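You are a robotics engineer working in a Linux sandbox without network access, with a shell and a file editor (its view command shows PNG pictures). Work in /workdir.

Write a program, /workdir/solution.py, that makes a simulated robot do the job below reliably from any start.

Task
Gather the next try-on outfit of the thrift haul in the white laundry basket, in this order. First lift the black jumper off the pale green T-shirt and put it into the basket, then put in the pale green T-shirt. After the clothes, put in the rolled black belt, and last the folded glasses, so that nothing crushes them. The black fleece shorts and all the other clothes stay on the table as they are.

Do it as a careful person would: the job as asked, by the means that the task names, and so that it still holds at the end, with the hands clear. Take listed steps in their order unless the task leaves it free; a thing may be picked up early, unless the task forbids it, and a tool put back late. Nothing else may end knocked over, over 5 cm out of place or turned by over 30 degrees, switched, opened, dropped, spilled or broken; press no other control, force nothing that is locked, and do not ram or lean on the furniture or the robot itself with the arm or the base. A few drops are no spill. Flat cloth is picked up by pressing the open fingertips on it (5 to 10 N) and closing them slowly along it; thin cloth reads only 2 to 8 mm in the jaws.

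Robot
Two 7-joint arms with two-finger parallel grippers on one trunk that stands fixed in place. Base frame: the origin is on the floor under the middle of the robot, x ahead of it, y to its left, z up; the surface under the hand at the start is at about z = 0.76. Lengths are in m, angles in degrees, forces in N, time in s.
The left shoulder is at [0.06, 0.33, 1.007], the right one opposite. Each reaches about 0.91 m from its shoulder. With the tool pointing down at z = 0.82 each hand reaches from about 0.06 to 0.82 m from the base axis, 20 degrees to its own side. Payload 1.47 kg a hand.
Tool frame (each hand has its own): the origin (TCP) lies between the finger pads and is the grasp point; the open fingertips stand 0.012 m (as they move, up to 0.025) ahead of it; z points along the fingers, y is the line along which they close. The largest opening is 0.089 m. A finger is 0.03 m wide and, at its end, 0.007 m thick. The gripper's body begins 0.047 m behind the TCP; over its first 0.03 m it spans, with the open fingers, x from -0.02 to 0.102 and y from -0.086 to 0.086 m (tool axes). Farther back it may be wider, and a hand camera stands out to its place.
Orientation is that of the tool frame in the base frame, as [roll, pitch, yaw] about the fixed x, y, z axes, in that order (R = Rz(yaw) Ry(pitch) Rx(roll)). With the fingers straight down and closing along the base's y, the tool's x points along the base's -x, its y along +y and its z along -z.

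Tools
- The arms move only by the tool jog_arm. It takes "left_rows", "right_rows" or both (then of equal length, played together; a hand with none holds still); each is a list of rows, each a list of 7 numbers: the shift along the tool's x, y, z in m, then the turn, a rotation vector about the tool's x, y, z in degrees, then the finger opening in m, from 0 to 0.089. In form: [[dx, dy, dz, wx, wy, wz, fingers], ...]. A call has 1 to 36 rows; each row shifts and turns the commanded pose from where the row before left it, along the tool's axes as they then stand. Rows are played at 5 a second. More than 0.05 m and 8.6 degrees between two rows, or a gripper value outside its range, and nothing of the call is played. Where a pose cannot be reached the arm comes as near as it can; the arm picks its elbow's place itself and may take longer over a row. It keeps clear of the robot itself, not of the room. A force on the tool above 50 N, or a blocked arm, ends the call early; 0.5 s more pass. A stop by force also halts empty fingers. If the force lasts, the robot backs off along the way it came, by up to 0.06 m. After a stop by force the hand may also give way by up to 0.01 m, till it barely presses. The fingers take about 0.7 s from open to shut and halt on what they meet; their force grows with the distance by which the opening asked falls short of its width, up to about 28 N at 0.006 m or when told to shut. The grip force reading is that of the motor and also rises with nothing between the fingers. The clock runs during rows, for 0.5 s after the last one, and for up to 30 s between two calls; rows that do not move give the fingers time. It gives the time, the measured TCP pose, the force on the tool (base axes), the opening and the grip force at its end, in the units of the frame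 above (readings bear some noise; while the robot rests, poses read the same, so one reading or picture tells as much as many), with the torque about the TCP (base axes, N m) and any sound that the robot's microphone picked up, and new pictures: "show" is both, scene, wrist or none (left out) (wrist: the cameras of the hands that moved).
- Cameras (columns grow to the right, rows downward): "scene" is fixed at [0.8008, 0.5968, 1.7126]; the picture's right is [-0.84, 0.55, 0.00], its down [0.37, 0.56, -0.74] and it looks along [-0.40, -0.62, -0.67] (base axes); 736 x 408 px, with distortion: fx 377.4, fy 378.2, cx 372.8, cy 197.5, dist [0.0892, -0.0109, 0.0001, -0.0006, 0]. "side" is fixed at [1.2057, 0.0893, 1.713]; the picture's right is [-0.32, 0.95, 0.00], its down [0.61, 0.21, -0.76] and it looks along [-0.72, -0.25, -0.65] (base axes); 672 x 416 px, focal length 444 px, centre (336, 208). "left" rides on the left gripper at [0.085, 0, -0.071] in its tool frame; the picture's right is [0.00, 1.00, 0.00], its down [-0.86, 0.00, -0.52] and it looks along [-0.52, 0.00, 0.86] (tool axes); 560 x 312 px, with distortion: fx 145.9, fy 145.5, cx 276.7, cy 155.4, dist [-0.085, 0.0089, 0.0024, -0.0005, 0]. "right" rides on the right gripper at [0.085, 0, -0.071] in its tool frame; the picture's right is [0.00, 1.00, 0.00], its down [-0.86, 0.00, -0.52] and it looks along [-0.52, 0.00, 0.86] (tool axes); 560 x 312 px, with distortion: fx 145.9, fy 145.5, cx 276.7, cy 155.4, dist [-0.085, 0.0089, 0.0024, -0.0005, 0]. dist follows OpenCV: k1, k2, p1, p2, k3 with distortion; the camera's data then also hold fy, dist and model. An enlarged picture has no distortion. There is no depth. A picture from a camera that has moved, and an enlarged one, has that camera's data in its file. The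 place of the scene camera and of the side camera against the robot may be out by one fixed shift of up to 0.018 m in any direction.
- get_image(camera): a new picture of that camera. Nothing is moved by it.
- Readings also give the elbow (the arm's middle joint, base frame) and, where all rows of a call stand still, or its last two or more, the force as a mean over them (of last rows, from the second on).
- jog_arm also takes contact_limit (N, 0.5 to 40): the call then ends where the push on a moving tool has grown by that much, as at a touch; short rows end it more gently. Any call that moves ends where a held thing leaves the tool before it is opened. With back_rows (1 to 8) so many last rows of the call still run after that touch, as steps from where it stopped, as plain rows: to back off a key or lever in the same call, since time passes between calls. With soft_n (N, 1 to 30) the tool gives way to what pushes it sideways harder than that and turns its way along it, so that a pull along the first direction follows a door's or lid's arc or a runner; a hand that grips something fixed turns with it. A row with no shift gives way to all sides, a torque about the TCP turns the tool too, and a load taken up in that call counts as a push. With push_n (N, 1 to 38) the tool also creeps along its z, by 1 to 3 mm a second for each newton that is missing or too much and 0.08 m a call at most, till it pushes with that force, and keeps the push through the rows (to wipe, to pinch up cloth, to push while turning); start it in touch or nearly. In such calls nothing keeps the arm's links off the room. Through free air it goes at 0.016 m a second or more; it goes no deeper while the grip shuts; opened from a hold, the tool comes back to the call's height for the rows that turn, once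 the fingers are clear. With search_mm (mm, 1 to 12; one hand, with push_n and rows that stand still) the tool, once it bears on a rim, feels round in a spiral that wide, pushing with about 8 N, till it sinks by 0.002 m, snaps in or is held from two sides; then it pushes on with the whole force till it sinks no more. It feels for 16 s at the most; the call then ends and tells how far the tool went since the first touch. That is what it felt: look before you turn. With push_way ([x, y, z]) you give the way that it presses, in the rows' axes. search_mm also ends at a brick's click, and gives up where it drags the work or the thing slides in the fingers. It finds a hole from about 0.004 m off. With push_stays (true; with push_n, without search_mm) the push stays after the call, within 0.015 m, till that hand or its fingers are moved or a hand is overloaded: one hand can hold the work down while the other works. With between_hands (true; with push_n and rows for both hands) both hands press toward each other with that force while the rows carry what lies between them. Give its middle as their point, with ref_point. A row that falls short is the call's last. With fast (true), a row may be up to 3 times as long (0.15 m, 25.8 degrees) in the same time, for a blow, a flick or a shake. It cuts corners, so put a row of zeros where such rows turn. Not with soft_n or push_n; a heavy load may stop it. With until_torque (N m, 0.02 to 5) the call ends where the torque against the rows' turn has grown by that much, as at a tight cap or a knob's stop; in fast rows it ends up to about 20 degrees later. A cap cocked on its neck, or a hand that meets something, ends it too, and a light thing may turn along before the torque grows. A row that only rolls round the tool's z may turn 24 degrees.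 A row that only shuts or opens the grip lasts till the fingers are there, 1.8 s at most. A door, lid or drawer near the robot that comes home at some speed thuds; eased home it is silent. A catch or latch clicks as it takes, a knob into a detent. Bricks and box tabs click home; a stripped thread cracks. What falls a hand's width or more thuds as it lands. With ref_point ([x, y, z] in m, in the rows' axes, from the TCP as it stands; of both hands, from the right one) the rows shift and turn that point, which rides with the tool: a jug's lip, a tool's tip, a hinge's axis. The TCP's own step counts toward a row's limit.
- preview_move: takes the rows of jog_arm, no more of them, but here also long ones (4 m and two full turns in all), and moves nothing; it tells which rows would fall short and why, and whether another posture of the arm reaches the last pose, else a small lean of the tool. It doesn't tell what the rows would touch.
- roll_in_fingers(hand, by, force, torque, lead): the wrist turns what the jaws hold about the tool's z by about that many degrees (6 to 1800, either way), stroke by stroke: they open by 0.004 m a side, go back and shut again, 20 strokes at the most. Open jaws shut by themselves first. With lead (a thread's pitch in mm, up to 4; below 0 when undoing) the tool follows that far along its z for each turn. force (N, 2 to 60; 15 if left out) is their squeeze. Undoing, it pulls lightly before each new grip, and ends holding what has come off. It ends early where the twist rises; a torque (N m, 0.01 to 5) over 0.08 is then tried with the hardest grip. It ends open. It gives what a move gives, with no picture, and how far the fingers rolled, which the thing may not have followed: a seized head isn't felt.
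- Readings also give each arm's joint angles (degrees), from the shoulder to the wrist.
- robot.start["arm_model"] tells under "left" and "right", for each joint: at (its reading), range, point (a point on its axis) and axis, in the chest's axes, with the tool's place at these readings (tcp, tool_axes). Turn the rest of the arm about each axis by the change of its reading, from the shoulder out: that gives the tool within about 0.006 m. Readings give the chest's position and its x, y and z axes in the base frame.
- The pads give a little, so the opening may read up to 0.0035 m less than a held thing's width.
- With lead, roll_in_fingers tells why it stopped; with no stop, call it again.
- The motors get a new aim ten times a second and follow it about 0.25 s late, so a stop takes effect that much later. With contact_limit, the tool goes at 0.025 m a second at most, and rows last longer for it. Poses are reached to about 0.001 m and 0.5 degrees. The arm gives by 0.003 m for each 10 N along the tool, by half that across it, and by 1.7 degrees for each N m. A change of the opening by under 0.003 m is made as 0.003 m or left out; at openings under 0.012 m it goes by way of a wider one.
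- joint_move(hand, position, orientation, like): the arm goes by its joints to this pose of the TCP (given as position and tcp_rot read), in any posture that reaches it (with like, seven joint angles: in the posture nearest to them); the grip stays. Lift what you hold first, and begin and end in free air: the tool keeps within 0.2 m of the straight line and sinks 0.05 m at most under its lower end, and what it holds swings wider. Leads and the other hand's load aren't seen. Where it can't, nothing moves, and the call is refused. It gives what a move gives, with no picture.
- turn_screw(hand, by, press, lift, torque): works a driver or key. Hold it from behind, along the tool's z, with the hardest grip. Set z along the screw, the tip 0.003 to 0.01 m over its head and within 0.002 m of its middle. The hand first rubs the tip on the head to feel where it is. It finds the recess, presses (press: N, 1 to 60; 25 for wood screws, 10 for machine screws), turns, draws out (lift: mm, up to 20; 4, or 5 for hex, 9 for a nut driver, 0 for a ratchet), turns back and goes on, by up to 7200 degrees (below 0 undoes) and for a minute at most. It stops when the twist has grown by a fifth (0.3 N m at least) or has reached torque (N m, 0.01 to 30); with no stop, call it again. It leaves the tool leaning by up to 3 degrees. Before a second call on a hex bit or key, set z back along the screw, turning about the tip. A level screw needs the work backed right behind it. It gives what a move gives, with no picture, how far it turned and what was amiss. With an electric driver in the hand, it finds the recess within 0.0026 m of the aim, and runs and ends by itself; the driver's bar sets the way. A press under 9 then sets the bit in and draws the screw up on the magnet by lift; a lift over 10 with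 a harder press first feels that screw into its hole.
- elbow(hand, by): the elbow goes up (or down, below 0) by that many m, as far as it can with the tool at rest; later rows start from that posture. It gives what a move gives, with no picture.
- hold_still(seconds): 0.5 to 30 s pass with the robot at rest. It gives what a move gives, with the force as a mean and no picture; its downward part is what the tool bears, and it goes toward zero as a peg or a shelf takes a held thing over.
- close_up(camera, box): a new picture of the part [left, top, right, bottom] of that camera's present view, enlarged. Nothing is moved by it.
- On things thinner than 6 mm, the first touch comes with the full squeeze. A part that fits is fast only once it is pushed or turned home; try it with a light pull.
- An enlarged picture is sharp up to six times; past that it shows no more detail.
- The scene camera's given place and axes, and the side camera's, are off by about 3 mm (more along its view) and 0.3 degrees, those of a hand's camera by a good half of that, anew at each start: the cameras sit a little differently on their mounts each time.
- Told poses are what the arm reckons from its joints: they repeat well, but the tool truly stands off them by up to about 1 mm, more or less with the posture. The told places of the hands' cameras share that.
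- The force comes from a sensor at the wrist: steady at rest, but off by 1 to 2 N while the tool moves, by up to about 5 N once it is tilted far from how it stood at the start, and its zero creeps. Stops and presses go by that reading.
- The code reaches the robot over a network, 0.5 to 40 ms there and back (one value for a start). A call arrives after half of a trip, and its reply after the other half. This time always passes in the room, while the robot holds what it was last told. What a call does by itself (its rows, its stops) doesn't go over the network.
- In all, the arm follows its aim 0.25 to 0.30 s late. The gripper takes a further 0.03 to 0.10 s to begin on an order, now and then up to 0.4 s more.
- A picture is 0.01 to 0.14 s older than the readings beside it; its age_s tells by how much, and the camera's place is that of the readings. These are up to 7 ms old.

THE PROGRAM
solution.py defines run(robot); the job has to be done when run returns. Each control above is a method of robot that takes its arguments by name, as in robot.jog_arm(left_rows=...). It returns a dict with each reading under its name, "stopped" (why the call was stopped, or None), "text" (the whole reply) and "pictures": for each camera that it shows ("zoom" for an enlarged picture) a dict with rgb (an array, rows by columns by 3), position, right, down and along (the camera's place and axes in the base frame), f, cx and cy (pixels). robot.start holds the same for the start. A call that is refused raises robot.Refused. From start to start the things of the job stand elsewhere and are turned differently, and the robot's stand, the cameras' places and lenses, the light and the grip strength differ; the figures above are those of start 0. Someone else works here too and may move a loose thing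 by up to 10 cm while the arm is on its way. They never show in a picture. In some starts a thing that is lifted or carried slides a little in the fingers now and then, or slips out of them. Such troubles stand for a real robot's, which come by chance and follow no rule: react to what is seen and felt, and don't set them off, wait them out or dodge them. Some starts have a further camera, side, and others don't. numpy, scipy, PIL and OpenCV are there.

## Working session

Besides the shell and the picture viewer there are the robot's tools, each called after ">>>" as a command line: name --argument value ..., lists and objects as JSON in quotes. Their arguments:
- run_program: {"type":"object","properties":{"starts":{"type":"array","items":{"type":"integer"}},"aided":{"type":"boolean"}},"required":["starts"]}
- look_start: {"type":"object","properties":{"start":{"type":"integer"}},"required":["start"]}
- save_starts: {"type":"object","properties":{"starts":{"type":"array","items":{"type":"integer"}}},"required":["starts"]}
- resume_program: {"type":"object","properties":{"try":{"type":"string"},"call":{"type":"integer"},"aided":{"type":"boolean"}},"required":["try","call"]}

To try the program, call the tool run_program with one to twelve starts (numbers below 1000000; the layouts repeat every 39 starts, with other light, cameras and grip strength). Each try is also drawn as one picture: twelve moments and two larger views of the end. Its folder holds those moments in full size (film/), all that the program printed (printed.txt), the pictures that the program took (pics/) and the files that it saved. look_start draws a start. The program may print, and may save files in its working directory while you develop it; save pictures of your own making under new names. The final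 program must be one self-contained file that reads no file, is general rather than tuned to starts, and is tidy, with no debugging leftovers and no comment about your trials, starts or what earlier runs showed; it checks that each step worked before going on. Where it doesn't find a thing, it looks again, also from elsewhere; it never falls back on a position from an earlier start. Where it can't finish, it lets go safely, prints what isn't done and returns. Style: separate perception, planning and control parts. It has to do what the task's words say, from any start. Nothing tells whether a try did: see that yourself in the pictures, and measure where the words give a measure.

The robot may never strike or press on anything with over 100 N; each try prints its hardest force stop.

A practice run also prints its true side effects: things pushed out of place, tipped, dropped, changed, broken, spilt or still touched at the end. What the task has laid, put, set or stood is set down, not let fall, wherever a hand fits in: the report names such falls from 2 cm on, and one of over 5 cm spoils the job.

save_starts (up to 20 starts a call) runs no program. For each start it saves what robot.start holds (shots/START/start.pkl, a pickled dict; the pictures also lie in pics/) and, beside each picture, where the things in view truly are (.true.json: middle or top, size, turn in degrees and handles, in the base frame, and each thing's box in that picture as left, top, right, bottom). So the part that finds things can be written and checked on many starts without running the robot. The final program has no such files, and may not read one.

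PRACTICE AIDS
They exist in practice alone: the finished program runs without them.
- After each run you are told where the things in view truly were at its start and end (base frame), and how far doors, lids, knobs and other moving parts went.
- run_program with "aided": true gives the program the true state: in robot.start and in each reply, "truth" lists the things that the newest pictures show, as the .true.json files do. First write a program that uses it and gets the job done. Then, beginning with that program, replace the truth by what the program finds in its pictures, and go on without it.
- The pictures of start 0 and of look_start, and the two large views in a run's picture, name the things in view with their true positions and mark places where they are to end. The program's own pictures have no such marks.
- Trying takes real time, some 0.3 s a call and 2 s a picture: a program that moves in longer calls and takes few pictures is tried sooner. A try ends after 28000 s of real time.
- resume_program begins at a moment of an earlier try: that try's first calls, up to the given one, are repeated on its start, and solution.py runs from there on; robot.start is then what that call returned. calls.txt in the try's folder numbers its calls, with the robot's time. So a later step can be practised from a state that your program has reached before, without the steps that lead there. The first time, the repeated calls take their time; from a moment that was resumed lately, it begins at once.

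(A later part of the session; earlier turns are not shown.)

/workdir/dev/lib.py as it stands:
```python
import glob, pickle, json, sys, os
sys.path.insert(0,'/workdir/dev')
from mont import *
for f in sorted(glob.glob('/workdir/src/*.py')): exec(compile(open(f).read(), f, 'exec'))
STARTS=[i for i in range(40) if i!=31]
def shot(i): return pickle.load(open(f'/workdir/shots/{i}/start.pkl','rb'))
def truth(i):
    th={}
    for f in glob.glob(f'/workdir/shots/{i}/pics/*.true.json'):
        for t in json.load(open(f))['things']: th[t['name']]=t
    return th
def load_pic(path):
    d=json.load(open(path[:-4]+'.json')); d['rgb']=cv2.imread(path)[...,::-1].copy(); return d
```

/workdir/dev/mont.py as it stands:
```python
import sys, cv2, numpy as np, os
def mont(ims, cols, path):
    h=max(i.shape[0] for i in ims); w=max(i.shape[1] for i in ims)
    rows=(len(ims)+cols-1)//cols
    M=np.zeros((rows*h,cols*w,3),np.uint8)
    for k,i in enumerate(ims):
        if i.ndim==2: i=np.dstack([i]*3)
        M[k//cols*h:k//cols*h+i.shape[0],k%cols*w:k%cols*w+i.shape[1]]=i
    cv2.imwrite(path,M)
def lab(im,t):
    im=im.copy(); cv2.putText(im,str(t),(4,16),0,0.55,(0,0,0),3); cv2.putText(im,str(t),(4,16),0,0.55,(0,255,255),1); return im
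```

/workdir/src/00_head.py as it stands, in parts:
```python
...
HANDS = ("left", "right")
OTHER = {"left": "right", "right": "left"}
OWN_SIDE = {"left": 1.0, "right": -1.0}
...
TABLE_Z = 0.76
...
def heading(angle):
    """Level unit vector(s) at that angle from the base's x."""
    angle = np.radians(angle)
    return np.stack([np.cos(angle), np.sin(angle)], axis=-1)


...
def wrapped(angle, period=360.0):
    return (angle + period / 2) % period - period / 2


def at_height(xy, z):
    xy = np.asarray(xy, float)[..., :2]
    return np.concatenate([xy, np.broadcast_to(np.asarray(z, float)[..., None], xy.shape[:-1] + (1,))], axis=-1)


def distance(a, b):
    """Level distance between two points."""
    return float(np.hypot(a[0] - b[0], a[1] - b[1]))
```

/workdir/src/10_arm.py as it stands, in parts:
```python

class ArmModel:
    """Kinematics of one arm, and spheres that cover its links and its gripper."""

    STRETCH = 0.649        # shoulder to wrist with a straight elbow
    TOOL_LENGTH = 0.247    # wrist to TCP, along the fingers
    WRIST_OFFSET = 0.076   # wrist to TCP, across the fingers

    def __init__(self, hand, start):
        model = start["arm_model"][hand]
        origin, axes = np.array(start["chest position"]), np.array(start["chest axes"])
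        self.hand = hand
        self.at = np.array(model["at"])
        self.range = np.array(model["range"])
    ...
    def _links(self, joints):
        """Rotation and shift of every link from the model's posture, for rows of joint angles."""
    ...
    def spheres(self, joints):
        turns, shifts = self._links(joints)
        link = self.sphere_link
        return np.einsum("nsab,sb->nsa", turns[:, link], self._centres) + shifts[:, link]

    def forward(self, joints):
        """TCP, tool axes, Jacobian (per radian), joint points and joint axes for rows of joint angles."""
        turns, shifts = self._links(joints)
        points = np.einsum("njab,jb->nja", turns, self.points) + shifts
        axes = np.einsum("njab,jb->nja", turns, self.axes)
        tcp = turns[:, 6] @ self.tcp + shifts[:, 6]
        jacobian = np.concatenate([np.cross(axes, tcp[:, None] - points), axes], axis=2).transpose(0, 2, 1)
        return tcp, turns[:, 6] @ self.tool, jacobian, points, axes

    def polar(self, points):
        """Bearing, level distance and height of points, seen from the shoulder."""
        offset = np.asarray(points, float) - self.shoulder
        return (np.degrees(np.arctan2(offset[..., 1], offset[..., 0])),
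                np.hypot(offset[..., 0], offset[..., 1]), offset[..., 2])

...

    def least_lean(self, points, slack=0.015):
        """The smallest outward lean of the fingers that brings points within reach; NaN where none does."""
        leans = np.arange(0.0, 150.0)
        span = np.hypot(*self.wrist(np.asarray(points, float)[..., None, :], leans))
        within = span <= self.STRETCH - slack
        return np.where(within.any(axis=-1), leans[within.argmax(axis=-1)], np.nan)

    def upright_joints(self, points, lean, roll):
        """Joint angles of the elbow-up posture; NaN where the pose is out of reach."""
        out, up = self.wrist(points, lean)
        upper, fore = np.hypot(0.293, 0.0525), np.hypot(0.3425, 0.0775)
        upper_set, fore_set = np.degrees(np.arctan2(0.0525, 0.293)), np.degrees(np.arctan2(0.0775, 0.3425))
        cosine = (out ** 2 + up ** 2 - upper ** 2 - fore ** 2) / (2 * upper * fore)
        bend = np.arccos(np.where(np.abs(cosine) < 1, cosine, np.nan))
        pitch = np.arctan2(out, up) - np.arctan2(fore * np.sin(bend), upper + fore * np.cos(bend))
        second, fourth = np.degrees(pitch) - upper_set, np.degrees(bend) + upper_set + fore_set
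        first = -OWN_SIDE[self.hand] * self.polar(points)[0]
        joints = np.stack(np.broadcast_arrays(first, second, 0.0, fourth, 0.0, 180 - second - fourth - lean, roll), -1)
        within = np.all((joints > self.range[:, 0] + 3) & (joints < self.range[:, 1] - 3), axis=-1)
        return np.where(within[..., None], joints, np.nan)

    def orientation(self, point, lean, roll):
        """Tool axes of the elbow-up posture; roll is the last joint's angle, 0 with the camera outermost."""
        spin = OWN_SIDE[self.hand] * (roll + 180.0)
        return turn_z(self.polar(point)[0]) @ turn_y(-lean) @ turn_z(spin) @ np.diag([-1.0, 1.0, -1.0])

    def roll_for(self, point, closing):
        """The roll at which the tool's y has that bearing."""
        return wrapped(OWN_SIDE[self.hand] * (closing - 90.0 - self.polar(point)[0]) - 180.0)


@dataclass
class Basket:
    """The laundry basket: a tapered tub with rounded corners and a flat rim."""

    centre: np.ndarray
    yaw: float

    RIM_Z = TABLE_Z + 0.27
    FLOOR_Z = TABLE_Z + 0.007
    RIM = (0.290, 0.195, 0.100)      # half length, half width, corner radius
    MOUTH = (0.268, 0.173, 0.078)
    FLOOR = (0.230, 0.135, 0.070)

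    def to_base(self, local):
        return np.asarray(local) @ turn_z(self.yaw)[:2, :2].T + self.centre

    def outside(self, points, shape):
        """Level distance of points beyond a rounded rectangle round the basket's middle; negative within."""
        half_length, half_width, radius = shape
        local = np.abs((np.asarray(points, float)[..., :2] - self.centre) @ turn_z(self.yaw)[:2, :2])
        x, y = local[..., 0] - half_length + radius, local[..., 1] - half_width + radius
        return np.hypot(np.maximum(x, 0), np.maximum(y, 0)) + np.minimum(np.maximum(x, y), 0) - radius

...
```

>>> run_program --starts '[7,8,26,1]' --aided true

```text
start 7: the program ran to its end; ended at 25 s after 16 calls; force stops 0; side effects: none; picture: runs/006_start7/film.png
truly, at the start (base frame, m): black jumper middle [0.607, 0.122, 0.787], its own corners (two of the hem, then the upper outer ends) [[0.62, 0.183, 0.787], [0.601, 0.198, 0.788], [0.425, 0.215, 0.775], [0.817, 0.195, 0.767]], the middle of its top edge [0.626, 0.229, 0.789], 37% lying open; laundry basket middle [0.448, -0.303, 0.895], turned 176.0 degrees; pale green T-shirt middle [0.559, 0.18, 0.769], its own corners (two of the hem, then the upper outer ends) [[0.712, 0.118, 0.762], [0.716, 0.122, 0.763], [0.658, 0.113, 0.764], [0.655, 0.11, 0.766]], the middle of its top edge [0.675, 0.322, 0.781], 33% lying open; rolled belt middle [0.286, 0.115, 0.779], turned 11.0 degrees; folded glasses middle [0.342, 0.384, 0.781], turned -65.0 degrees
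truly, at the end (base frame, m): black jumper middle [0.607, 0.122, 0.787], its own corners (two of the hem, then the upper outer ends) [[0.62, 0.183, 0.787], [0.601, 0.198, 0.788], [0.425, 0.215, 0.775], [0.817, 0.195, 0.767]], the middle of its top edge [0.626, 0.229, 0.789], 37% lying open; laundry basket middle [0.448, -0.303, 0.895], turned 176.0 degrees; pale green T-shirt middle [0.559, 0.18, 0.769], its own corners (two of the hem, then the upper outer ends) [[0.712, 0.118, 0.762], [0.716, 0.122, 0.763], [0.658, 0.113, 0.764], [0.655, 0.11, 0.766]], the middle of its top edge [0.675, 0.322, 0.781], 33% lying open; rolled belt middle [0.286, 0.115, 0.779], turned 11.0 degrees; folded glasses middle [0.342, 0.384, 0.781], turned -65.0 degrees

start 8: the program ran to its end; ended at 23 s after 16 calls; force stops 0; side effects: none; picture: runs/006_start8/film.png
truly, at the start (base frame, m): black jumper middle [0.657, 0.122, 0.787], its own corners (two of the hem, then the upper outer ends) [[0.67, 0.183, 0.787], [0.651, 0.198, 0.788], [0.475, 0.215, 0.775], [0.867, 0.196, 0.767]], the middle of its top edge [0.676, 0.229, 0.789], 37% lying open; laundry basket middle [0.648, -0.363, 0.895], turned 135.0 degrees; pale green T-shirt middle [0.609, 0.18, 0.769], its own corners (two of the hem, then the upper outer ends) [[0.762, 0.118, 0.762], [0.766, 0.123, 0.763], [0.708, 0.113, 0.764], [0.705, 0.111, 0.766]], the middle of its top edge [0.725, 0.322, 0.781], 33% lying open; rolled belt middle [0.329, 0.121, 0.779], turned -167.0 degrees; folded glasses middle [0.308, 0.372, 0.781], turned -155.0 degrees
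truly, at the end (base frame, m): black jumper middle [0.657, 0.122, 0.787], its own corners (two of the hem, then the upper outer ends) [[0.67, 0.183, 0.787], [0.651, 0.198, 0.788], [0.475, 0.215, 0.775], [0.867, 0.196, 0.767]], the middle of its top edge [0.676, 0.229, 0.789], 37% lying open; laundry basket middle [0.648, -0.363, 0.895], turned 135.0 degrees; pale green T-shirt middle [0.609, 0.18, 0.769], its own corners (two of the hem, then the upper outer ends) [[0.762, 0.118, 0.762], [0.766, 0.123, 0.763], [0.708, 0.113, 0.764], [0.705, 0.111, 0.766]], the middle of its top edge [0.725, 0.322, 0.781], 33% lying open; rolled belt middle [0.329, 0.121, 0.779], turned -167.0 degrees; folded glasses middle [0.308, 0.372, 0.781], turned -155.0 degrees

start 26: the program ran to its end; ended at 23 s after 16 calls; force stops 0; side effects: none; picture: runs/006_start26/film.png
truly, at the start (base frame, m): black jumper middle [0.757, 0.022, 0.787], its own corners (two of the hem, then the upper outer ends) [[0.77, 0.083, 0.787], [0.751, 0.099, 0.788], [0.575, 0.115, 0.775], [0.967, 0.096, 0.767]], the middle of its top edge [0.776, 0.129, 0.789], 37% lying open; laundry basket middle [0.632, -0.579, 0.895], turned -98.0 degrees; pale green T-shirt middle [0.709, 0.081, 0.769], its own corners (two of the hem, then the upper outer ends) [[0.862, 0.018, 0.762], [0.866, 0.023, 0.763], [0.808, 0.013, 0.764], [0.805, 0.011, 0.766]], the middle of its top edge [0.825, 0.222, 0.781], 33% lying open; rolled belt middle [0.418, -0.054, 0.779], turned -4.0 degrees; folded glasses middle [0.412, 0.174, 0.781], turned 44.0 degrees
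truly, at the end (base frame, m): black jumper middle [0.757, 0.022, 0.787], its own corners (two of the hem, then the upper outer ends) [[0.77, 0.083, 0.787], [0.751, 0.099, 0.788], [0.575, 0.115, 0.775], [0.967, 0.096, 0.767]], the middle of its top edge [0.776, 0.129, 0.789], 37% lying open; laundry basket middle [0.632, -0.579, 0.895], turned -98.0 degrees; pale green T-shirt middle [0.709, 0.081, 0.769], its own corners (two of the hem, then the upper outer ends) [[0.862, 0.018, 0.762], [0.866, 0.023, 0.763], [0.808, 0.013, 0.764], [0.805, 0.011, 0.766]], the middle of its top edge [0.825, 0.222, 0.781], 33% lying open; rolled belt middle [0.418, -0.054, 0.779], turned -4.0 degrees; folded glasses middle [0.412, 0.174, 0.781], turned 44.0 degrees

start 1: the program ran to its end; ended at 23 s after 16 calls; force stops 0; side effects: none; picture: runs/006_start1/film.png
truly, at the start (base frame, m): black jumper middle [0.657, -0.078, 0.787], its own corners (two of the hem, then the upper outer ends) [[0.67, -0.017, 0.787], [0.651, -0.002, 0.788], [0.475, 0.015, 0.775], [0.867, -0.004, 0.767]], the middle of its top edge [0.676, 0.029, 0.789], 37% lying open; laundry basket middle [0.465, -0.676, 0.895], turned 2.0 degrees; pale green T-shirt middle [0.609, -0.02, 0.769], its own corners (two of the hem, then the upper outer ends) [[0.762, -0.082, 0.762], [0.766, -0.077, 0.763], [0.709, -0.087, 0.764], [0.705, -0.089, 0.766]], the middle of its top edge [0.725, 0.122, 0.781], 33% lying open; rolled belt middle [0.323, -0.114, 0.779], turned -177.0 degrees; folded glasses middle [0.307, 0.162, 0.781], turned 175.0 degrees
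truly, at the end (base frame, m): black jumper middle [0.657, -0.078, 0.787], its own corners (two of the hem, then the upper outer ends) [[0.67, -0.017, 0.787], [0.651, -0.002, 0.788], [0.475, 0.015, 0.775], [0.867, -0.004, 0.767]], the middle of its top edge [0.676, 0.029, 0.789], 37% lying open; laundry basket middle [0.465, -0.676, 0.895], turned 2.0 degrees; pale green T-shirt middle [0.609, -0.02, 0.769], its own corners (two of the hem, then the upper outer ends) [[0.762, -0.082, 0.762], [0.766, -0.077, 0.763], [0.709, -0.087, 0.764], [0.705, -0.089, 0.766]], the middle of its top edge [0.725, 0.122, 0.781], 33% lying open; rolled belt middle [0.323, -0.114, 0.779], turned -177.0 degrees; folded glasses middle [0.307, 0.162, 0.781], turned 175.0 degrees
```

```bash
cd /workdir; cut -c1-190 runs/006_start7/log.txt; cut -c1-190 runs/006_start1/log.txt | head -4; python3 - <<'E'
import sys; sys.path.insert(0,'dev')
from mont import *
import glob
ims=[]
for i in [7,8]:
    fs=sorted(glob.glob(f'runs/006_start{i}/pics/*.png'))[4:]
    ims+=[lab(cv2.resize(cv2.imread(f),(392,218),interpolation=cv2.INTER_AREA),f[-14:-4]) for f in fs if 'left' not in f or '003' in f]
mont(ims,4,'out/a.png')
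E
```

```text
jm right 3.5 [0.3897, -0.3303, 1.38] [2.6, -16.9, -1.6, 66.1, -0.7, 110.7, 0.6] want [0.0, -17.0, 0.0, 66.0, 0.0, 111.0, 0.0] None []
jm left 6.9 [0.3783, 0.2446, 1.3801] [15.3, -16.8, -0.2, 65.9, -0.1, 110.8, 0.0] want [15.0, -17.0, 0.0, 66.0, 0.0, 111.0, 0.0] None []
jog left 9.8 [0.3411, 0.3842, 1.0497] [3.0, -38.8, -10.0, 136.3, -6.3, 82.2, 7.0] want [-11.0, -38.0, 0.0, 136.0, 0.0, 82.0, 0.0] None []
jog left 12.4 [0.342, 0.3842, 0.9206] [-14.0, -34.2, 2.9, 155.4, 2.1, 58.9, 68.1] want [-11.0, -34.0, 0.0, 156.0, 0.0, 59.0, 70.0] None []
jog left 15.0 [0.3545, 0.3864, 1.1495] [2.7, -32.0, -8.5, 115.6, -4.8, 96.3, 5.5] want [-11.0, -32.0, 0.0, 116.0, 0.0, 96.0, 0.0] None []
jog left 17.3 [0.2877, 0.1136, 1.1003] [26.9, -32.3, 11.6, 123.7, 6.3, 88.0, -6.9] want [44.0, -32.0, 0.0, 124.0, 0.0, 88.0, 0.0] None []
jog right 20.9 [0.1733, -0.6399, 1.3814] [-21.2, -19.8, -25.8, 64.3, -17.8, 113.7, 13.1] want [-70.0, -17.0, 0.0, 66.0, 0.0, 111.0, 0.0] None []
jog left 23.8 [0.4376, -0.1847, 1.1896] [48.2, 40.7, 20.5, 24.9, -15.7, 102.0, 3.6] want [nan, nan, nan, nan, nan, nan, nan] None ['left hand out of reach, approached as far as the arm can']
elbow left 24.6 [0.4372, -0.1849, 1.1885] [48.4, 40.9, 20.4, 24.7, -15.7, 102.1, 3.6] want [nan, nan, nan, nan, nan, nan, nan] None ['left hand out of reach, approached as far as the arm can
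refused NaN is not a number from -1000 to 1000
jm left 24.6 [0.4372, -0.1849, 1.1885] [48.4, 40.9, 20.4, 24.7, -15.7, 102.1, 3.6] want [nan, nan, nan, nan, nan, nan, nan] None ['left hand out of reach, approached as far as the arm can']
jm right 3.4 [0.3902, -0.33, 1.38] [1.8, -16.5, -1.0, 65.5, -0.7, 111.1, 0.5] want [0.0, -17.0, 0.0, 66.0, 0.0, 111.0, 0.0] None []
jm left 6.9 [0.3784, 0.2443, 1.3801] [12.4, -16.9, 1.5, 65.9, 0.8, 110.7, -0.4] want [15.0, -17.0, 0.0, 66.0, 0.0, 111.0, 0.0] None []
jog left 9.5 [0.3058, 0.1629, 1.0498] [22.4, -36.2, 8.8, 134.9, 5.0, 81.3, -5.5] want [34.0, -36.0, 0.0, 135.0, 0.0, 81.0, 0.0] None []
jog left 12.1 [0.3072, 0.1613, 0.9204] [7.4, -34.6, 25.1, 153.2, 16.6, 59.8, 55.5] want [34.0, -31.0, 0.0, 154.0, 0.0, 58.0, 70.0] None []
```

View /workdir/out/a.png

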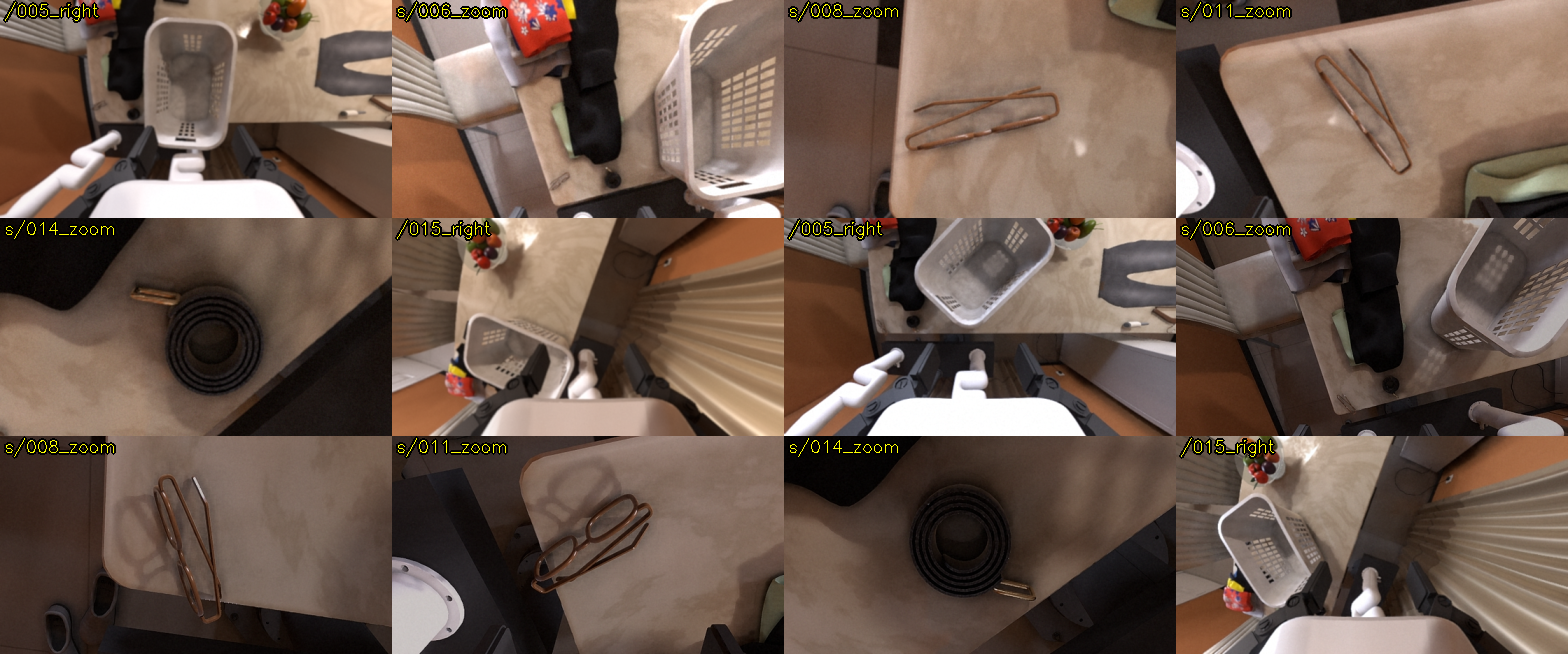

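```bash
cd /workdir; python3 - <<'E'
s=open('src/10_arm.py').read()
a=s.index("    def least_lean"); b=s.index("    def upright_joints")
s=s[:a]+'''    def fitting_lean(self, points, wish=0.0):
        """The lean nearest to the wish at which the elbow is neither stretched nor folded shut."""
        _, out, up = self.polar(points)
        far, tool = np.hypot(out, up), np.hypot(self.TOOL_LENGTH, self.WRIST_OFFSET)
        in_line = np.degrees(np.arctan2(out, -up) - np.arctan2(self.WRIST_OFFSET, self.TOOL_LENGTH))

        def swing(span):
            return np.degrees(np.arccos(np.clip((far ** 2 + tool ** 2 - span ** 2) / (2 * far * tool), -1, 1)))

        return np.clip(wish, in_line - swing(self.LONGEST), in_line - swing(self.SHORTEST))

    def ceiling(self, points):
        """The greatest height that the TCP reaches above points."""
        reach = self.LONGEST + np.hypot(self.TOOL_LENGTH, self.WRIST_OFFSET) - 0.003
        return self.shoulder[2] + np.sqrt(np.maximum(reach ** 2 - self.polar(points)[1] ** 2, 0))

    def place(self, angle, out, z):
        """The point at a bearing and a level distance from the shoulder, at height z."""
        return at_height(self.shoulder[:2] + np.asarray(out)[..., None] * heading(angle), z)

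    def stance(self, point, lean=0.0, roll=0.0):
        point = np.asarray(point, float)
        return Stance(point, float(self.fitting_lean(point, lean)), float(roll))

    def sweep(self, first, last, step=0.04, turn=7.0):
        """Points, leans and rolls of the way round the shoulder from one stance to another."""
        ends = np.array([[*self.polar(s.point)[:2], s.point[2], s.lean, s.roll] for s in (first, last)])
        fine = np.linspace(ends[0], ends[1], 200)
        points = self.place(*fine[:, :3].T)
        leans = self.fitting_lean(points, fine[:, 3])
        turning = np.hypot(np.abs(np.diff(fine[:, 0])) + np.abs(np.diff(fine[:, 4])), np.diff(leans))
        effort = np.maximum(np.linalg.norm(np.diff(points, axis=0), axis=1) / step, turning / turn)
        effort = np.concatenate([[0.0], np.cumsum(effort + 1e-9)])
        marks = np.linspace(0, effort[-1], int(np.ceil(effort[-1])) + 1)[1:]
        table = np.column_stack([points, leans, fine[:, 4]])
        table = np.column_stack([np.interp(marks, effort, column) for column in table.T])
        return table[:, :3], table[:, 3], table[:, 4]

'''+s[b:]
s=s.replace('''    STRETCH = 0.649        # shoulder to wrist with a straight elbow
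''','''    LONGEST = 0.638        # shoulder to wrist, a little short of a straight elbow
    SHORTEST = 0.165       # shoulder to wrist, a little short of a folded elbow
''')
s=s.replace('''

class ArmModel:''','''

@dataclass
class Stance:
    """A pose with the elbow up: the fingers lean away from the shoulder, and roll is the last joint's angle."""

    point: np.ndarray
    lean: float = 0.0
    roll: float = 0.0


class ArmModel:''',1)
s=s.replace('''        """Tool axes of the elbow-up posture; roll is the last joint's angle, 0 with the camera outermost."""''','''        """Tool axes of the elbow-up posture; at roll 0 the camera is on the side away from the shoulder."""''')
open('src/10_arm.py','w').write(s)
E
cat > src/50_plan.py <<'E'


# ---------------------------------------------------------------------------
# Planning
# ---------------------------------------------------------------------------

HOVER_Z = Basket.RIM_Z + 0.11      # a hand with a small thing in it passes over the rim here
GRASP_Z = TABLE_Z + 0.030          # shut fingertips then stand just clear of the table
MAX_ROLL = 150.0


@dataclass
class Grasp:
    """One way to take a small thing; the load's spheres are given in the base frame."""

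    xy: np.ndarray
    closing: float
    opening: float
    load: list
    cost: float = 0.0


@dataclass
class Plan:
    """Which hand takes a thing where, and where it lets go of it."""

    hand: str
    take: Stance
    put: Stance
    cost: float
    entry: Stance = None
    grasp: Grasp = None
    into_basket: bool = True


def shortfall(value, wanted, unit):
    """A cost that grows with the square of how far a value stays under the wanted one."""
    return (np.maximum(wanted - value, 0) / unit) ** 2


def grasps_of_belt(belt):
    """The roll is as wide as the jaws, so it is taken by its wall, with one finger in its hole."""
    load = [(at_height(belt.xy, TABLE_Z + 0.02), 0.045)]
    if belt.angle is not None:
        load.append((at_height(belt.xy + 0.065 * heading(belt.angle), TABLE_Z + 0.02), 0.022))
    grasps = []
    for side in np.arange(0.0, 360.0, 15.0):
        from_buckle = 180.0 if belt.angle is None else abs(wrapped(side - belt.angle))
        if from_buckle > 65:
            grasps.append(Grasp(belt.xy + 0.030 * heading(side), side, 0.052, load, shortfall(from_buckle, 120, 80)))
    return grasps


def grasps_across(thing, half_length):
    """A long thing is taken across its middle."""
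    load = [(at_height(thing.xy + along * (half_length - 0.02) * heading(thing.angle), TABLE_Z + 0.02), 0.028)
            for along in (-1, 0, 1)]
    return [Grasp(thing.xy, thing.angle + 90.0, 0.080, load)]


class Planner:
    """Chooses the hand and its stances so that every link keeps clear of the basket."""

    MARGIN = 0.015

    def __init__(self, models, basket=None):
        self.models = models
        self.basket = basket

    def joint_clearance(self, hand, joints, load=()):
        """Least gap to the basket for rows of joint angles; the load's spheres are in the tool frame."""
        model = self.models[hand]
        gaps = np.full(len(joints), -1.0)
        valid = ~np.isnan(joints).any(axis=1)
        if valid.any():
            gap = (self.basket.gap(model.spheres(joints[valid])) - model.sphere_radius).min(axis=1)
            if len(load):
                tcp, tool = model.forward(joints[valid])
                for centre, radius in load:
                    gap = np.minimum(gap, self.basket.gap(tcp + tool @ centre) - radius)
            gaps[valid] = gap
        return gaps

    def clearance(self, hand, points, leans, rolls, load=()):
        return self.joint_clearance(hand, self.models[hand].upright_joints(points, leans, rolls).reshape(-1, 7), load)

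    def way_clearance(self, hand, first, last, load=()):
        return self.clearance(hand, *self.models[hand].sweep(first, last, step=0.02), load).min()

    def column_clearance(self, hand, points, leans, rolls, load=()):
        """Least gap while the hand comes straight down to each of the points from above the rim."""
        model = self.models[hand]
        points = np.atleast_2d(points)
        leans, rolls = np.broadcast_to(leans, len(points)), np.broadcast_to(rolls, len(points))
        gaps = self.clearance(hand, points, leans, rolls, load)
        for z in np.arange(points[:, 2].min() + 0.04, HOVER_Z, 0.04):
            live = gaps > 0
            above = at_height(points[live], np.maximum(z, points[live, 2]))
            gaps[live] = np.minimum(gaps[live], self.clearance(hand, above, model.fitting_lean(above, leans[live]),
                                                               rolls[live], load))
        return gaps

    def basket_spots(self):
        """Places within the basket, and how far each is from its mouth's edge."""
        spots = self.basket.to_base(np.mgrid[-0.18:0.181:0.015, -0.075:0.076:0.015].reshape(2, -1).T)
        return spots, -self.basket.outside(spots, Basket.MOUTH)

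    def viewpoint(self, hand, target, z):
        """A stance at height z from which the hand's camera looks as steeply as it can at the target."""
        model = self.models[hand]
        angle, far, _ = model.polar(target)
        out, lean = (axis.ravel() for axis in np.meshgrid(np.arange(0.22, 0.72, 0.01), np.arange(0.0, 80.0, 2.0)))
        points = model.place(np.full_like(out, angle), out, z)
        s, c = np.sin(np.radians(lean)), np.cos(np.radians(lean))
        slant = np.degrees(np.arctan2(far - out + 0.071 * s - 0.085 * c, z + 0.071 * c + 0.085 * s - target[2]))
        cost = (slant / 15) ** 2 + ((slant - lean + 12) / 4) ** 2 + (lean / 60) ** 2
        cost[np.abs(model.fitting_lean(points, lean) - lean) > 0.01] = np.inf
        best = np.argmin(cost)
        return Stance(points[best], lean[best], 0.0)

    def rest(self, hand):
        """Where an idle hand waits: out of the other's way, with the table in its camera."""
        model = self.models[hand]
        return model.stance(model.place(OWN_SIDE[hand] * (45.0 if hand == "right" else 10.0), 0.27, 1.40), 18.0,
                            0.0)

    def garment(self, pinches, hang):
        """The cheapest plan that pinches a garment, lifts it over the rim and lowers it into the basket."""
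        plans = []
        for hand in HANDS:
            take, laying = self._pinch(hand, pinches), self.laying(hand, hang)
            if take and laying:
                plans.append(Plan(hand, take[0], laying[1], take[1] + laying[2], entry=laying[0]))
        return min(plans, key=lambda plan: plan.cost, default=None)

    def _pinch(self, hand, pinches):
        model, options = self.models[hand], []
        for pinch in pinches:
            least = float(model.fitting_lean(pinch.point))
            wished = wrapped(model.roll_for(pinch.point, pinch.closing), 180.0)
            for lean, roll in itertools.product((least, least + 8), (wished, 0.0, -45.0, 45.0, 90.0, -90.0)):
                uneven = abs(lean * np.sin(np.radians(roll)))
                askew = abs(wrapped(roll - wished, 180.0))
                if abs(lean) < 36 and uneven < 4 and askew <= pinch.leeway:
                    options.append((*pinch.point, lean, roll, pinch.cost + (lean / 16) ** 2 + (askew / 70) ** 2))
        if not options:
            return None
        options = np.array(options)
        points, leans, rolls, cost = options[:, :3], options[:, 3], options[:, 4], options[:, 5]
        gaps = self.column_clearance(hand, at_height(points, np.where(points[:, 2] > Basket.RIM_Z, HOVER_Z, points[:, 2])),
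                                     leans, rolls)
        cost = np.where(gaps > self.MARGIN, cost + shortfall(gaps, 0.04, 0.025), np.inf)
        best = np.argmin(cost)
        return (Stance(points[best], leans[best], rolls[best]), cost[best]) if np.isfinite(cost[best]) else None

    def laying(self, hand, hang):
        """The high stance over the basket, the low one within it, and their cost, for a garment that long."""
        model = self.models[hand]
        spots, depth = self.basket_spots()
        off_middle = np.linalg.norm(spots - self.basket.centre, axis=1)
        wanted = Basket.RIM_Z + hang
        tops = np.minimum(model.ceiling(at_height(spots, 0.0)), wanted + 0.06)
        entry_cost = shortfall(tops, wanted, 0.05) + shortfall(depth, 0.16, 0.05) + (off_middle / 0.4) ** 2
        first = np.argmin(entry_cost)
        if tops[first] < wanted - 0.15:
            return None
        entry = model.stance(at_height(spots[first], tops[first]))
        points = at_height(spots, Basket.FLOOR_Z + 0.09)
        leans = model.fitting_lean(points)
        options = []
        for roll in (0.0, -45.0, 45.0):
            gaps = self.column_clearance(hand, points, leans, roll)
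            cost = (shortfall(depth, 0.17, 0.04) + (off_middle / 0.15) ** 2 + (leans / 30) ** 2 + (roll / 120) ** 2
                    + shortfall(gaps, 0.035, 0.02))
            options += [(cost[i], Stance(points[i], leans[i], roll)) for i in np.flatnonzero(gaps > self.MARGIN)]
        if not options:
            return None
        cost, put = min(options, key=lambda option: option[0])
        return entry, put, entry_cost[first] + cost

    def small_thing(self, grasps, taken, free_table):
        """The cheapest plan for a belt or glasses: into the basket, or else to where the other hand takes over."""
        takes = {hand: self._take(hand, grasps) for hand in HANDS}
        plans = [self.setting(hand, *take, taken) for hand, take in takes.items() if take]
        best = min((plan for plan in plans if plan), key=lambda plan: plan.cost, default=None)
        if best and best.cost < 5:
            return best
        relays = [self._relay(hand, *take, free_table) for hand, take in takes.items()
                  if take and hand == "left"]
        return min((plan for plan in relays + [best] if plan), key=lambda plan: plan.cost, default=None)

    def _take(self, hand, grasps):
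        model, options = self.models[hand], []
        for grasp in grasps:
            point = at_height(grasp.xy, GRASP_Z)
            lean = float(model.fitting_lean(point))
            for roll in (model.roll_for(point, grasp.closing), model.roll_for(point, grasp.closing + 180.0)):
                uneven = abs(lean * np.sin(np.radians(roll)))
                if abs(roll) < MAX_ROLL and abs(lean) < 20 and uneven < 8:
                    options.append((Stance(point, lean, roll), grasp,
                                    grasp.cost + (lean / 10) ** 2 + (uneven / 4) ** 2 + (roll / 200) ** 2))
        if not options:
            return None
        stances = [option[0] for option in options]
        gaps = self.column_clearance(hand, [s.point for s in stances], [s.lean for s in stances],
                                     [s.roll for s in stances])
        options = [(stance, grasp, cost + shortfall(gap, 0.04, 0.02))
                   for (stance, grasp, cost), gap in zip(options, gaps) if gap > self.MARGIN]
        return min(options, key=lambda option: option[2], default=None)

    def load_in_tool(self, hand, take, grasp):
        tool = self.models[hand].orientation(take.point, take.lean, take.roll)
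        return [(tool.T @ (centre - take.point), radius) for centre, radius in grasp.load]

    def setting(self, hand, take, grasp, take_cost, taken):
        """The plan that sets a held thing down in the basket, level and apart from what was set there before."""
        model = self.models[hand]
        load = self.load_in_tool(hand, take, grasp)
        spots, _ = self.basket_spots()
        points = at_height(spots, Basket.FLOOR_Z + 0.035)
        apart = np.min([np.linalg.norm(spots - spot, axis=1) for spot in taken] or [np.ones(len(spots))], axis=0)
        leans = model.fitting_lean(points, take.lean)
        best = None
        for roll in np.append(np.arange(-135.0, 136.0, 45.0), take.roll):
            tilt = np.abs(leans * np.exp(1j * np.radians(roll)) - take.lean * np.exp(1j * np.radians(take.roll)))
            usable = np.flatnonzero((tilt < 15) & (apart > 0.11))
            if not len(usable):
                continue
            gaps = self.column_clearance(hand, points[usable], leans[usable], roll, load)
            cost = (take_cost + (tilt[usable] / 8) ** 2 + shortfall(gaps, 0.04, 0.02) + ((roll - take.roll) / 400) ** 2
                    + shortfall(apart[usable], 0.16, 0.04) + self._crowding(points[usable], taken))
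            cost[gaps < self.MARGIN] = np.inf
            i = np.argmin(cost)
            if np.isfinite(cost[i]) and (best is None or cost[i] < best.cost):
                best = Plan(hand, take, Stance(points[usable[i]], leans[usable[i]], roll), cost[i], grasp=grasp)
        return best

    def _crowding(self, points, taken):
        """The first small thing leaves the basket's left part, which both hands reach, to the second."""
        if taken:
            return (np.linalg.norm(points[:, :2] - self.basket.centre, axis=1) / 0.4) ** 2
        from_left = self.models["left"].polar(points)[1] - self.models["left"].polar(at_height(self.basket.centre, 0.0))[1]
        return shortfall(from_left, 0.05, 0.15)

    def _relay(self, hand, take, grasp, take_cost, free_table):
        """The plan that sets a thing on a free part of the table, turned so that the other hand takes it well."""
        if not len(free_table):
            return None
        giver, taker = self.models[hand], self.models[OTHER[hand]]
        points = at_height(free_table, GRASP_Z)
        leans, taker_leans = giver.fitting_lean(points, take.lean), taker.fitting_lean(points)
        rolls = np.array([wrapped(giver.roll_for(p, taker.polar(p)[0] + 90.0), 180.0) for p in points])
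        tilt = np.abs(leans * np.exp(1j * np.radians(rolls)) - take.lean * np.exp(1j * np.radians(take.roll)))
        gaps = np.minimum(self.column_clearance(hand, points, leans, rolls, self.load_in_tool(hand, take, grasp)),
                          self.column_clearance(OTHER[hand], points, taker_leans, 0.0))
        cost = (take_cost + 4 + (tilt / 8) ** 2 + (taker_leans / 8) ** 2 + shortfall(gaps, 0.06, 0.03)
                + shortfall(-taker.polar(points)[1], -0.6, 0.15))
        cost[(gaps < self.MARGIN + 0.005) | (tilt > 15) | (np.abs(taker_leans) > 15)] = np.inf
        i = np.argmin(cost)
        if not np.isfinite(cost[i]):
            return None
        return Plan(hand, take, Stance(points[i], leans[i], rolls[i]), cost[i], grasp=grasp, into_basket=False)
E
python3 - <<'E'
s=open('/workdir/src/10_arm.py').read()
a=s.index("    def forward"); b=s.index("    def polar")
s=s[:a]+'''    def forward(self, joints):
        """TCP and tool axes for rows of joint angles."""
        turns, shifts = self._links(joints)
        return turns[:, 6] @ self.tcp + shifts[:, 6], turns[:, 6] @ self.tool

'''+s[b:]
s+='''

@dataclass
class Pinch:
    """A place where cloth may be pinched, with the wished bearing of the closing line."""

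    point: np.ndarray
    closing: float
    cost: float = 0.0
    leeway: float = 90.0


@dataclass
class Sighting:
    """A small thing on the table: its middle, and the bearing of its length (glasses) or buckle (belt)."""

    xy: np.ndarray
    angle: float = None
    score: float = 0.0
    on_edge: bool = False
'''
open('/workdir/src/10_arm.py','w').write(s)
E
cat > dev/plan_test.py <<'E'
exec(open('/workdir/dev/lib.py').read())
import time
for i in STARTS[:-1]:
    s=shot(i); T=truth(i); b=T['laundry basket']; B=Basket(np.array(b['centre'][:2]),b['yaw'])
    P=Planner({h:ArmModel(h,s) for h in HANDS},B); out=f'{i:2d} '; t=time.time()
    for n,z,hang in [('black jumper',.80,.55),('pale green T-shirt',.775,.45)]:
        c=np.array(T[n]['centre'][:2])+((-0.01,0.02) if z==.8 else 0)
        pins=[Pinch(at_height(c+(dx,dy),z),90.,(np.hypot(dx,dy)/.06)**2) for dx in (-.08,-.04,0) for dy in (-.06,-.03,0)]
        p=P.garment(pins,hang)
        out+=('| none ' if p is None else f'|{p.hand[0]} c{p.cost:4.1f} l{p.take.lean:2.0f} d{distance(p.take.point,c):.2f} top{p.entry.point[2]-1.03:.2f} put{distance(p.put.point,B.centre):.2f} l{p.put.lean:2.0f} ')
    c=np.array(T['black jumper']['centre'][:2]); free=np.mgrid[-.2:.02:.02,-.12:.15:.02].reshape(2,-1).T+c
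    t1=T['rolled belt']; bel=Sighting(np.array(t1['centre'][:2])-0.02*heading(t1['yaw']),t1['yaw']); taken=[]
    for g in (grasps_of_belt(bel),grasps_across(Sighting(np.array(T['folded glasses']['centre'][:2]),T['folded glasses']['yaw']),.07)):
        p=P.small_thing(g,taken,free)
        out+=('| none ' if p is None else f'|{p.hand[0]}{"" if p.into_basket else "-RELAY"} c{p.cost:4.1f} l{p.take.lean:3.0f},{p.put.lean:3.0f} ')
        if p and p.into_basket: taken.append(p.put.point[:2])
    print(out,f'{time.time()-t:.1f}s')
E
python3 dev/plan_test.py
```

```text
 0 |l c 0.3 l 0 d0.00 top0.55 put0.04 l10 |l c 0.2 l 0 d0.00 top0.46 put0.04 l10 |r c 0.1 l  0,  0 |l c 1.5 l  0,  0  0.5s
 1 |r c 0.0 l 0 d0.00 top0.61 put0.00 l 0 |r c 0.0 l 0 d0.00 top0.51 put0.00 l 0 |r c 0.0 l  0,  0 |r c 0.2 l  0,  0  0.4s
 2 |r c 2.7 l 9 d0.09 top0.61 put0.00 l 0 |r c 1.9 l15 d0.05 top0.51 put0.00 l 0 |r c 0.0 l  0,  0 |l-RELAY c 4.2 l  0,  0  0.4s
 3 |r c 0.9 l 0 d0.05 top0.61 put0.00 l 0 |r c 1.0 l 0 d0.05 top0.51 put0.00 l 0 |r c 0.0 l  0,  0 |l-RELAY c 4.1 l  0,  0  0.4s
 4 |l c 0.7 l 0 d0.00 top0.53 put0.07 l10 |l c 0.4 l 0 d0.00 top0.46 put0.07 l10 |r c 0.0 l  0,  0 |l-RELAY c 4.1 l  0,  0  0.5s
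 5 |r c 0.9 l 0 d0.05 top0.61 put0.00 l 0 |l c 0.6 l 0 d0.00 top0.46 put0.10 l 7 |r c 0.0 l  0,  0 |l-RELAY c 4.0 l  0,  0  0.4s
 6 |r c 0.0 l 0 d0.00 top0.61 put0.00 l 0 |r c 0.0 l 0 d0.00 top0.51 put0.00 l 0 |l c 1.7 l  0,  0 |l-RELAY c 4.2 l  0,  0  0.3s
 7 |l c 0.1 l 0 d0.00 top0.55 put0.02 l 6 |l c 0.1 l 0 d0.00 top0.47 put0.02 l 6 |r c 0.0 l  0,  0 |l c 0.8 l  0,  0  0.6s
 8 |r c 0.6 l 2 d0.04 top0.61 put0.00 l 0 |r c 0.5 l 2 d0.04 top0.51 put0.00 l 0 |r c 0.0 l  0,  0 |r c 2.3 l  7,  7  0.4s
 9 |r c 0.7 l 0 d0.05 top0.61 put0.00 l 0 |r c 0.7 l 0 d0.05 top0.51 put0.00 l 0 |r c 0.0 l  0,  0 |r c 0.1 l  0,  0  0.4s
10 |l c 0.0 l 0 d0.00 top0.55 put0.00 l 0 |l c 0.0 l 0 d0.00 top0.51 put0.00 l 0 |r c 0.0 l  0,  0 |l c 0.2 l  0,  0  0.6s
11 |l c 0.2 l 0 d0.00 top0.54 put0.05 l 7 |l c 0.1 l 0 d0.00 top0.45 put0.05 l 7 |r c 0.0 l  0,  0 |l c 1.3 l  0,  1  0.5s
12 |l c 0.0 l 0 d0.00 top0.56 put0.02 l 3 |l c 0.0 l 0 d0.00 top0.48 put0.02 l 3 |r c 0.0 l  0,  0 |l c 0.4 l -2, -2  0.6s
13 |l c 0.0 l 0 d0.00 top0.59 put0.00 l 0 |l c 0.0 l 0 d0.00 top0.51 put0.00 l 0 |l c 0.8 l  0,  0 |l c 0.1 l  0,  0  0.5s
14 |r c 0.7 l 0 d0.05 top0.61 put0.00 l 0 |l c 0.6 l 0 d0.00 top0.45 put0.09 l 8 |r c 0.0 l  0,  0 |l-RELAY c 4.1 l  0,  0  0.4s
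15 |l c 0.2 l 0 d0.00 top0.55 put0.03 l 7 |l c 0.1 l 0 d0.00 top0.45 put0.03 l 7 |r c 0.1 l  0,  0 |l c 0.5 l  0,  0  0.5s
16 |l c 0.4 l 0 d0.00 top0.55 put0.06 l10 |l c 0.3 l 0 d0.00 top0.46 put0.06 l10 |l-RELAY c 4.1 l  0,  0 |r c 0.1 l  0,  0  0.5s
17 |l c 0.0 l 0 d0.00 top0.55 put0.00 l 0 |l c 0.0 l 0 d0.00 top0.51 put0.00 l 0 |r c 0.0 l  0,  0 |l c 5.1 l -9, -9  0.6s
18 |l c 0.5 l 0 d0.00 top0.54 put0.06 l11 |l c 0.3 l 0 d0.00 top0.45 put0.06 l11 |r c 0.0 l  0,  0 |r c 0.3 l  0,  0  0.5s
19 |r c 0.7 l 0 d0.05 top0.61 put0.00 l 0 |l c 0.4 l 0 d0.00 top0.46 put0.08 l10 |r c 0.0 l  0,  0 |r c 1.5 l  7,  7  0.5s
20 |l c 0.0 l 0 d0.00 top0.55 put0.02 l 2 |l c 0.0 l 0 d0.00 top0.50 put0.02 l 2 |r c 0.0 l  0,  0 |r c 0.1 l  0,  0  0.7s
21 |l c 0.0 l 0 d0.00 top0.56 put0.00 l 0 |l c 0.0 l 0 d0.00 top0.51 put0.00 l 0 |r c 0.0 l  0,  0 |l c 0.2 l  0,  0  0.6s
22 |l c 1.5 l 0 d0.00 top0.53 put0.11 l 9 |l c 0.8 l 0 d0.00 top0.45 put0.11 l 9 |r c 1.1 l  0,  0 |l-RELAY c 4.0 l  0,  0  0.4s
23 |r c 0.3 l 0 d0.03 top0.61 put0.00 l 0 |r c 0.3 l 0 d0.03 top0.51 put0.00 l 0 |r c 0.0 l  0,  0 |r c 0.1 l  0,  0  0.6s
24 |l c 0.7 l 0 d0.00 top0.54 put0.08 l10 |l c 0.4 l 0 d0.00 top0.45 put0.08 l10 |r c 0.1 l  0,  0 |r c 1.2 l  7,  7  0.5s
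25 |l c 0.4 l 0 d0.00 top0.54 put0.04 l 9 |l c 0.2 l 0 d0.00 top0.45 put0.04 l 9 |r c 0.0 l  0,  0 |r c 0.0 l  0,  0  0.5s
26 |r c 0.7 l 8 d0.04 top0.61 put0.00 l 0 |r c 0.5 l 5 d0.04 top0.51 put0.00 l 0 |r c 0.0 l  0,  0 |r c 0.2 l  0,  0  0.4s
27 |l c 0.3 l 0 d0.00 top0.55 put0.05 l10 |l c 0.2 l 0 d0.00 top0.45 put0.05 l10 |l c 1.9 l  0,  0 |l-RELAY c 4.1 l  0,  0  0.3s
28 |r c 0.0 l 0 d0.00 top0.61 put0.00 l 0 |r c 0.0 l 0 d0.00 top0.51 put0.00 l 0 |r c 0.0 l  0,  0 |r c 0.1 l  0,  0  0.4s
29 |l c 0.2 l 0 d0.00 top0.55 put0.03 l 8 |l c 0.1 l 0 d0.00 top0.45 put0.03 l 8 |r c 0.0 l  0,  0 |l c 1.0 l  0,  0  0.5s
30 |l c 0.1 l 0 d0.00 top0.55 put0.03 l 6 |l c 0.1 l 0 d0.00 top0.45 put0.03 l 6 |r c 0.0 l  0,  0 |l c 0.1 l  0,  0  0.6s
32 |r c 0.4 l 0 d0.03 top0.61 put0.00 l 0 |l c 0.2 l 0 d0.00 top0.45 put0.04 l11 |r c 0.2 l  0,  0 |l c 1.1 l  0,  0  0.5s
33 |l c 0.2 l 0 d0.00 top0.54 put0.03 l 8 |l c 0.1 l 0 d0.00 top0.46 put0.03 l 8 |r c 0.0 l  0,  0 |r c 0.0 l  0,  0  0.6s
34 |l c 0.1 l 0 d0.00 top0.55 put0.02 l 7 |l c 0.1 l 0 d0.00 top0.47 put0.02 l 7 |r c 0.0 l  0,  0 |l c 0.8 l  0,  0  0.6s
35 |l c 0.9 l 0 d0.00 top0.53 put0.09 l 9 |l c 0.5 l 0 d0.00 top0.45 put0.09 l 9 |r c 0.0 l  0,  0 |l-RELAY c 4.1 l  0,  0  0.5s
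36 |l c 0.6 l 0 d0.00 top0.54 put0.07 l 9 |l c 0.4 l 0 d0.00 top0.46 put0.07 l 9 |r c 0.0 l  0,  0 |l-RELAY c 4.2 l  0,  0  0.5s
37 |r c 0.0 l 0 d0.00 top0.61 put0.00 l 0 |r c 0.0 l 0 d0.00 top0.51 put0.00 l 0 |r c 0.0 l  0,  0 |r c 0.1 l  0,  0  0.4s
38 |r c 2.7 l22 d0.05 top0.56 put0.00 l 0 |r c 2.2 l18 d0.05 top0.51 put0.00 l 0 |r c 0.0 l  0,  0 |l-RELAY c 4.1 l  0,  0  0.3s
```

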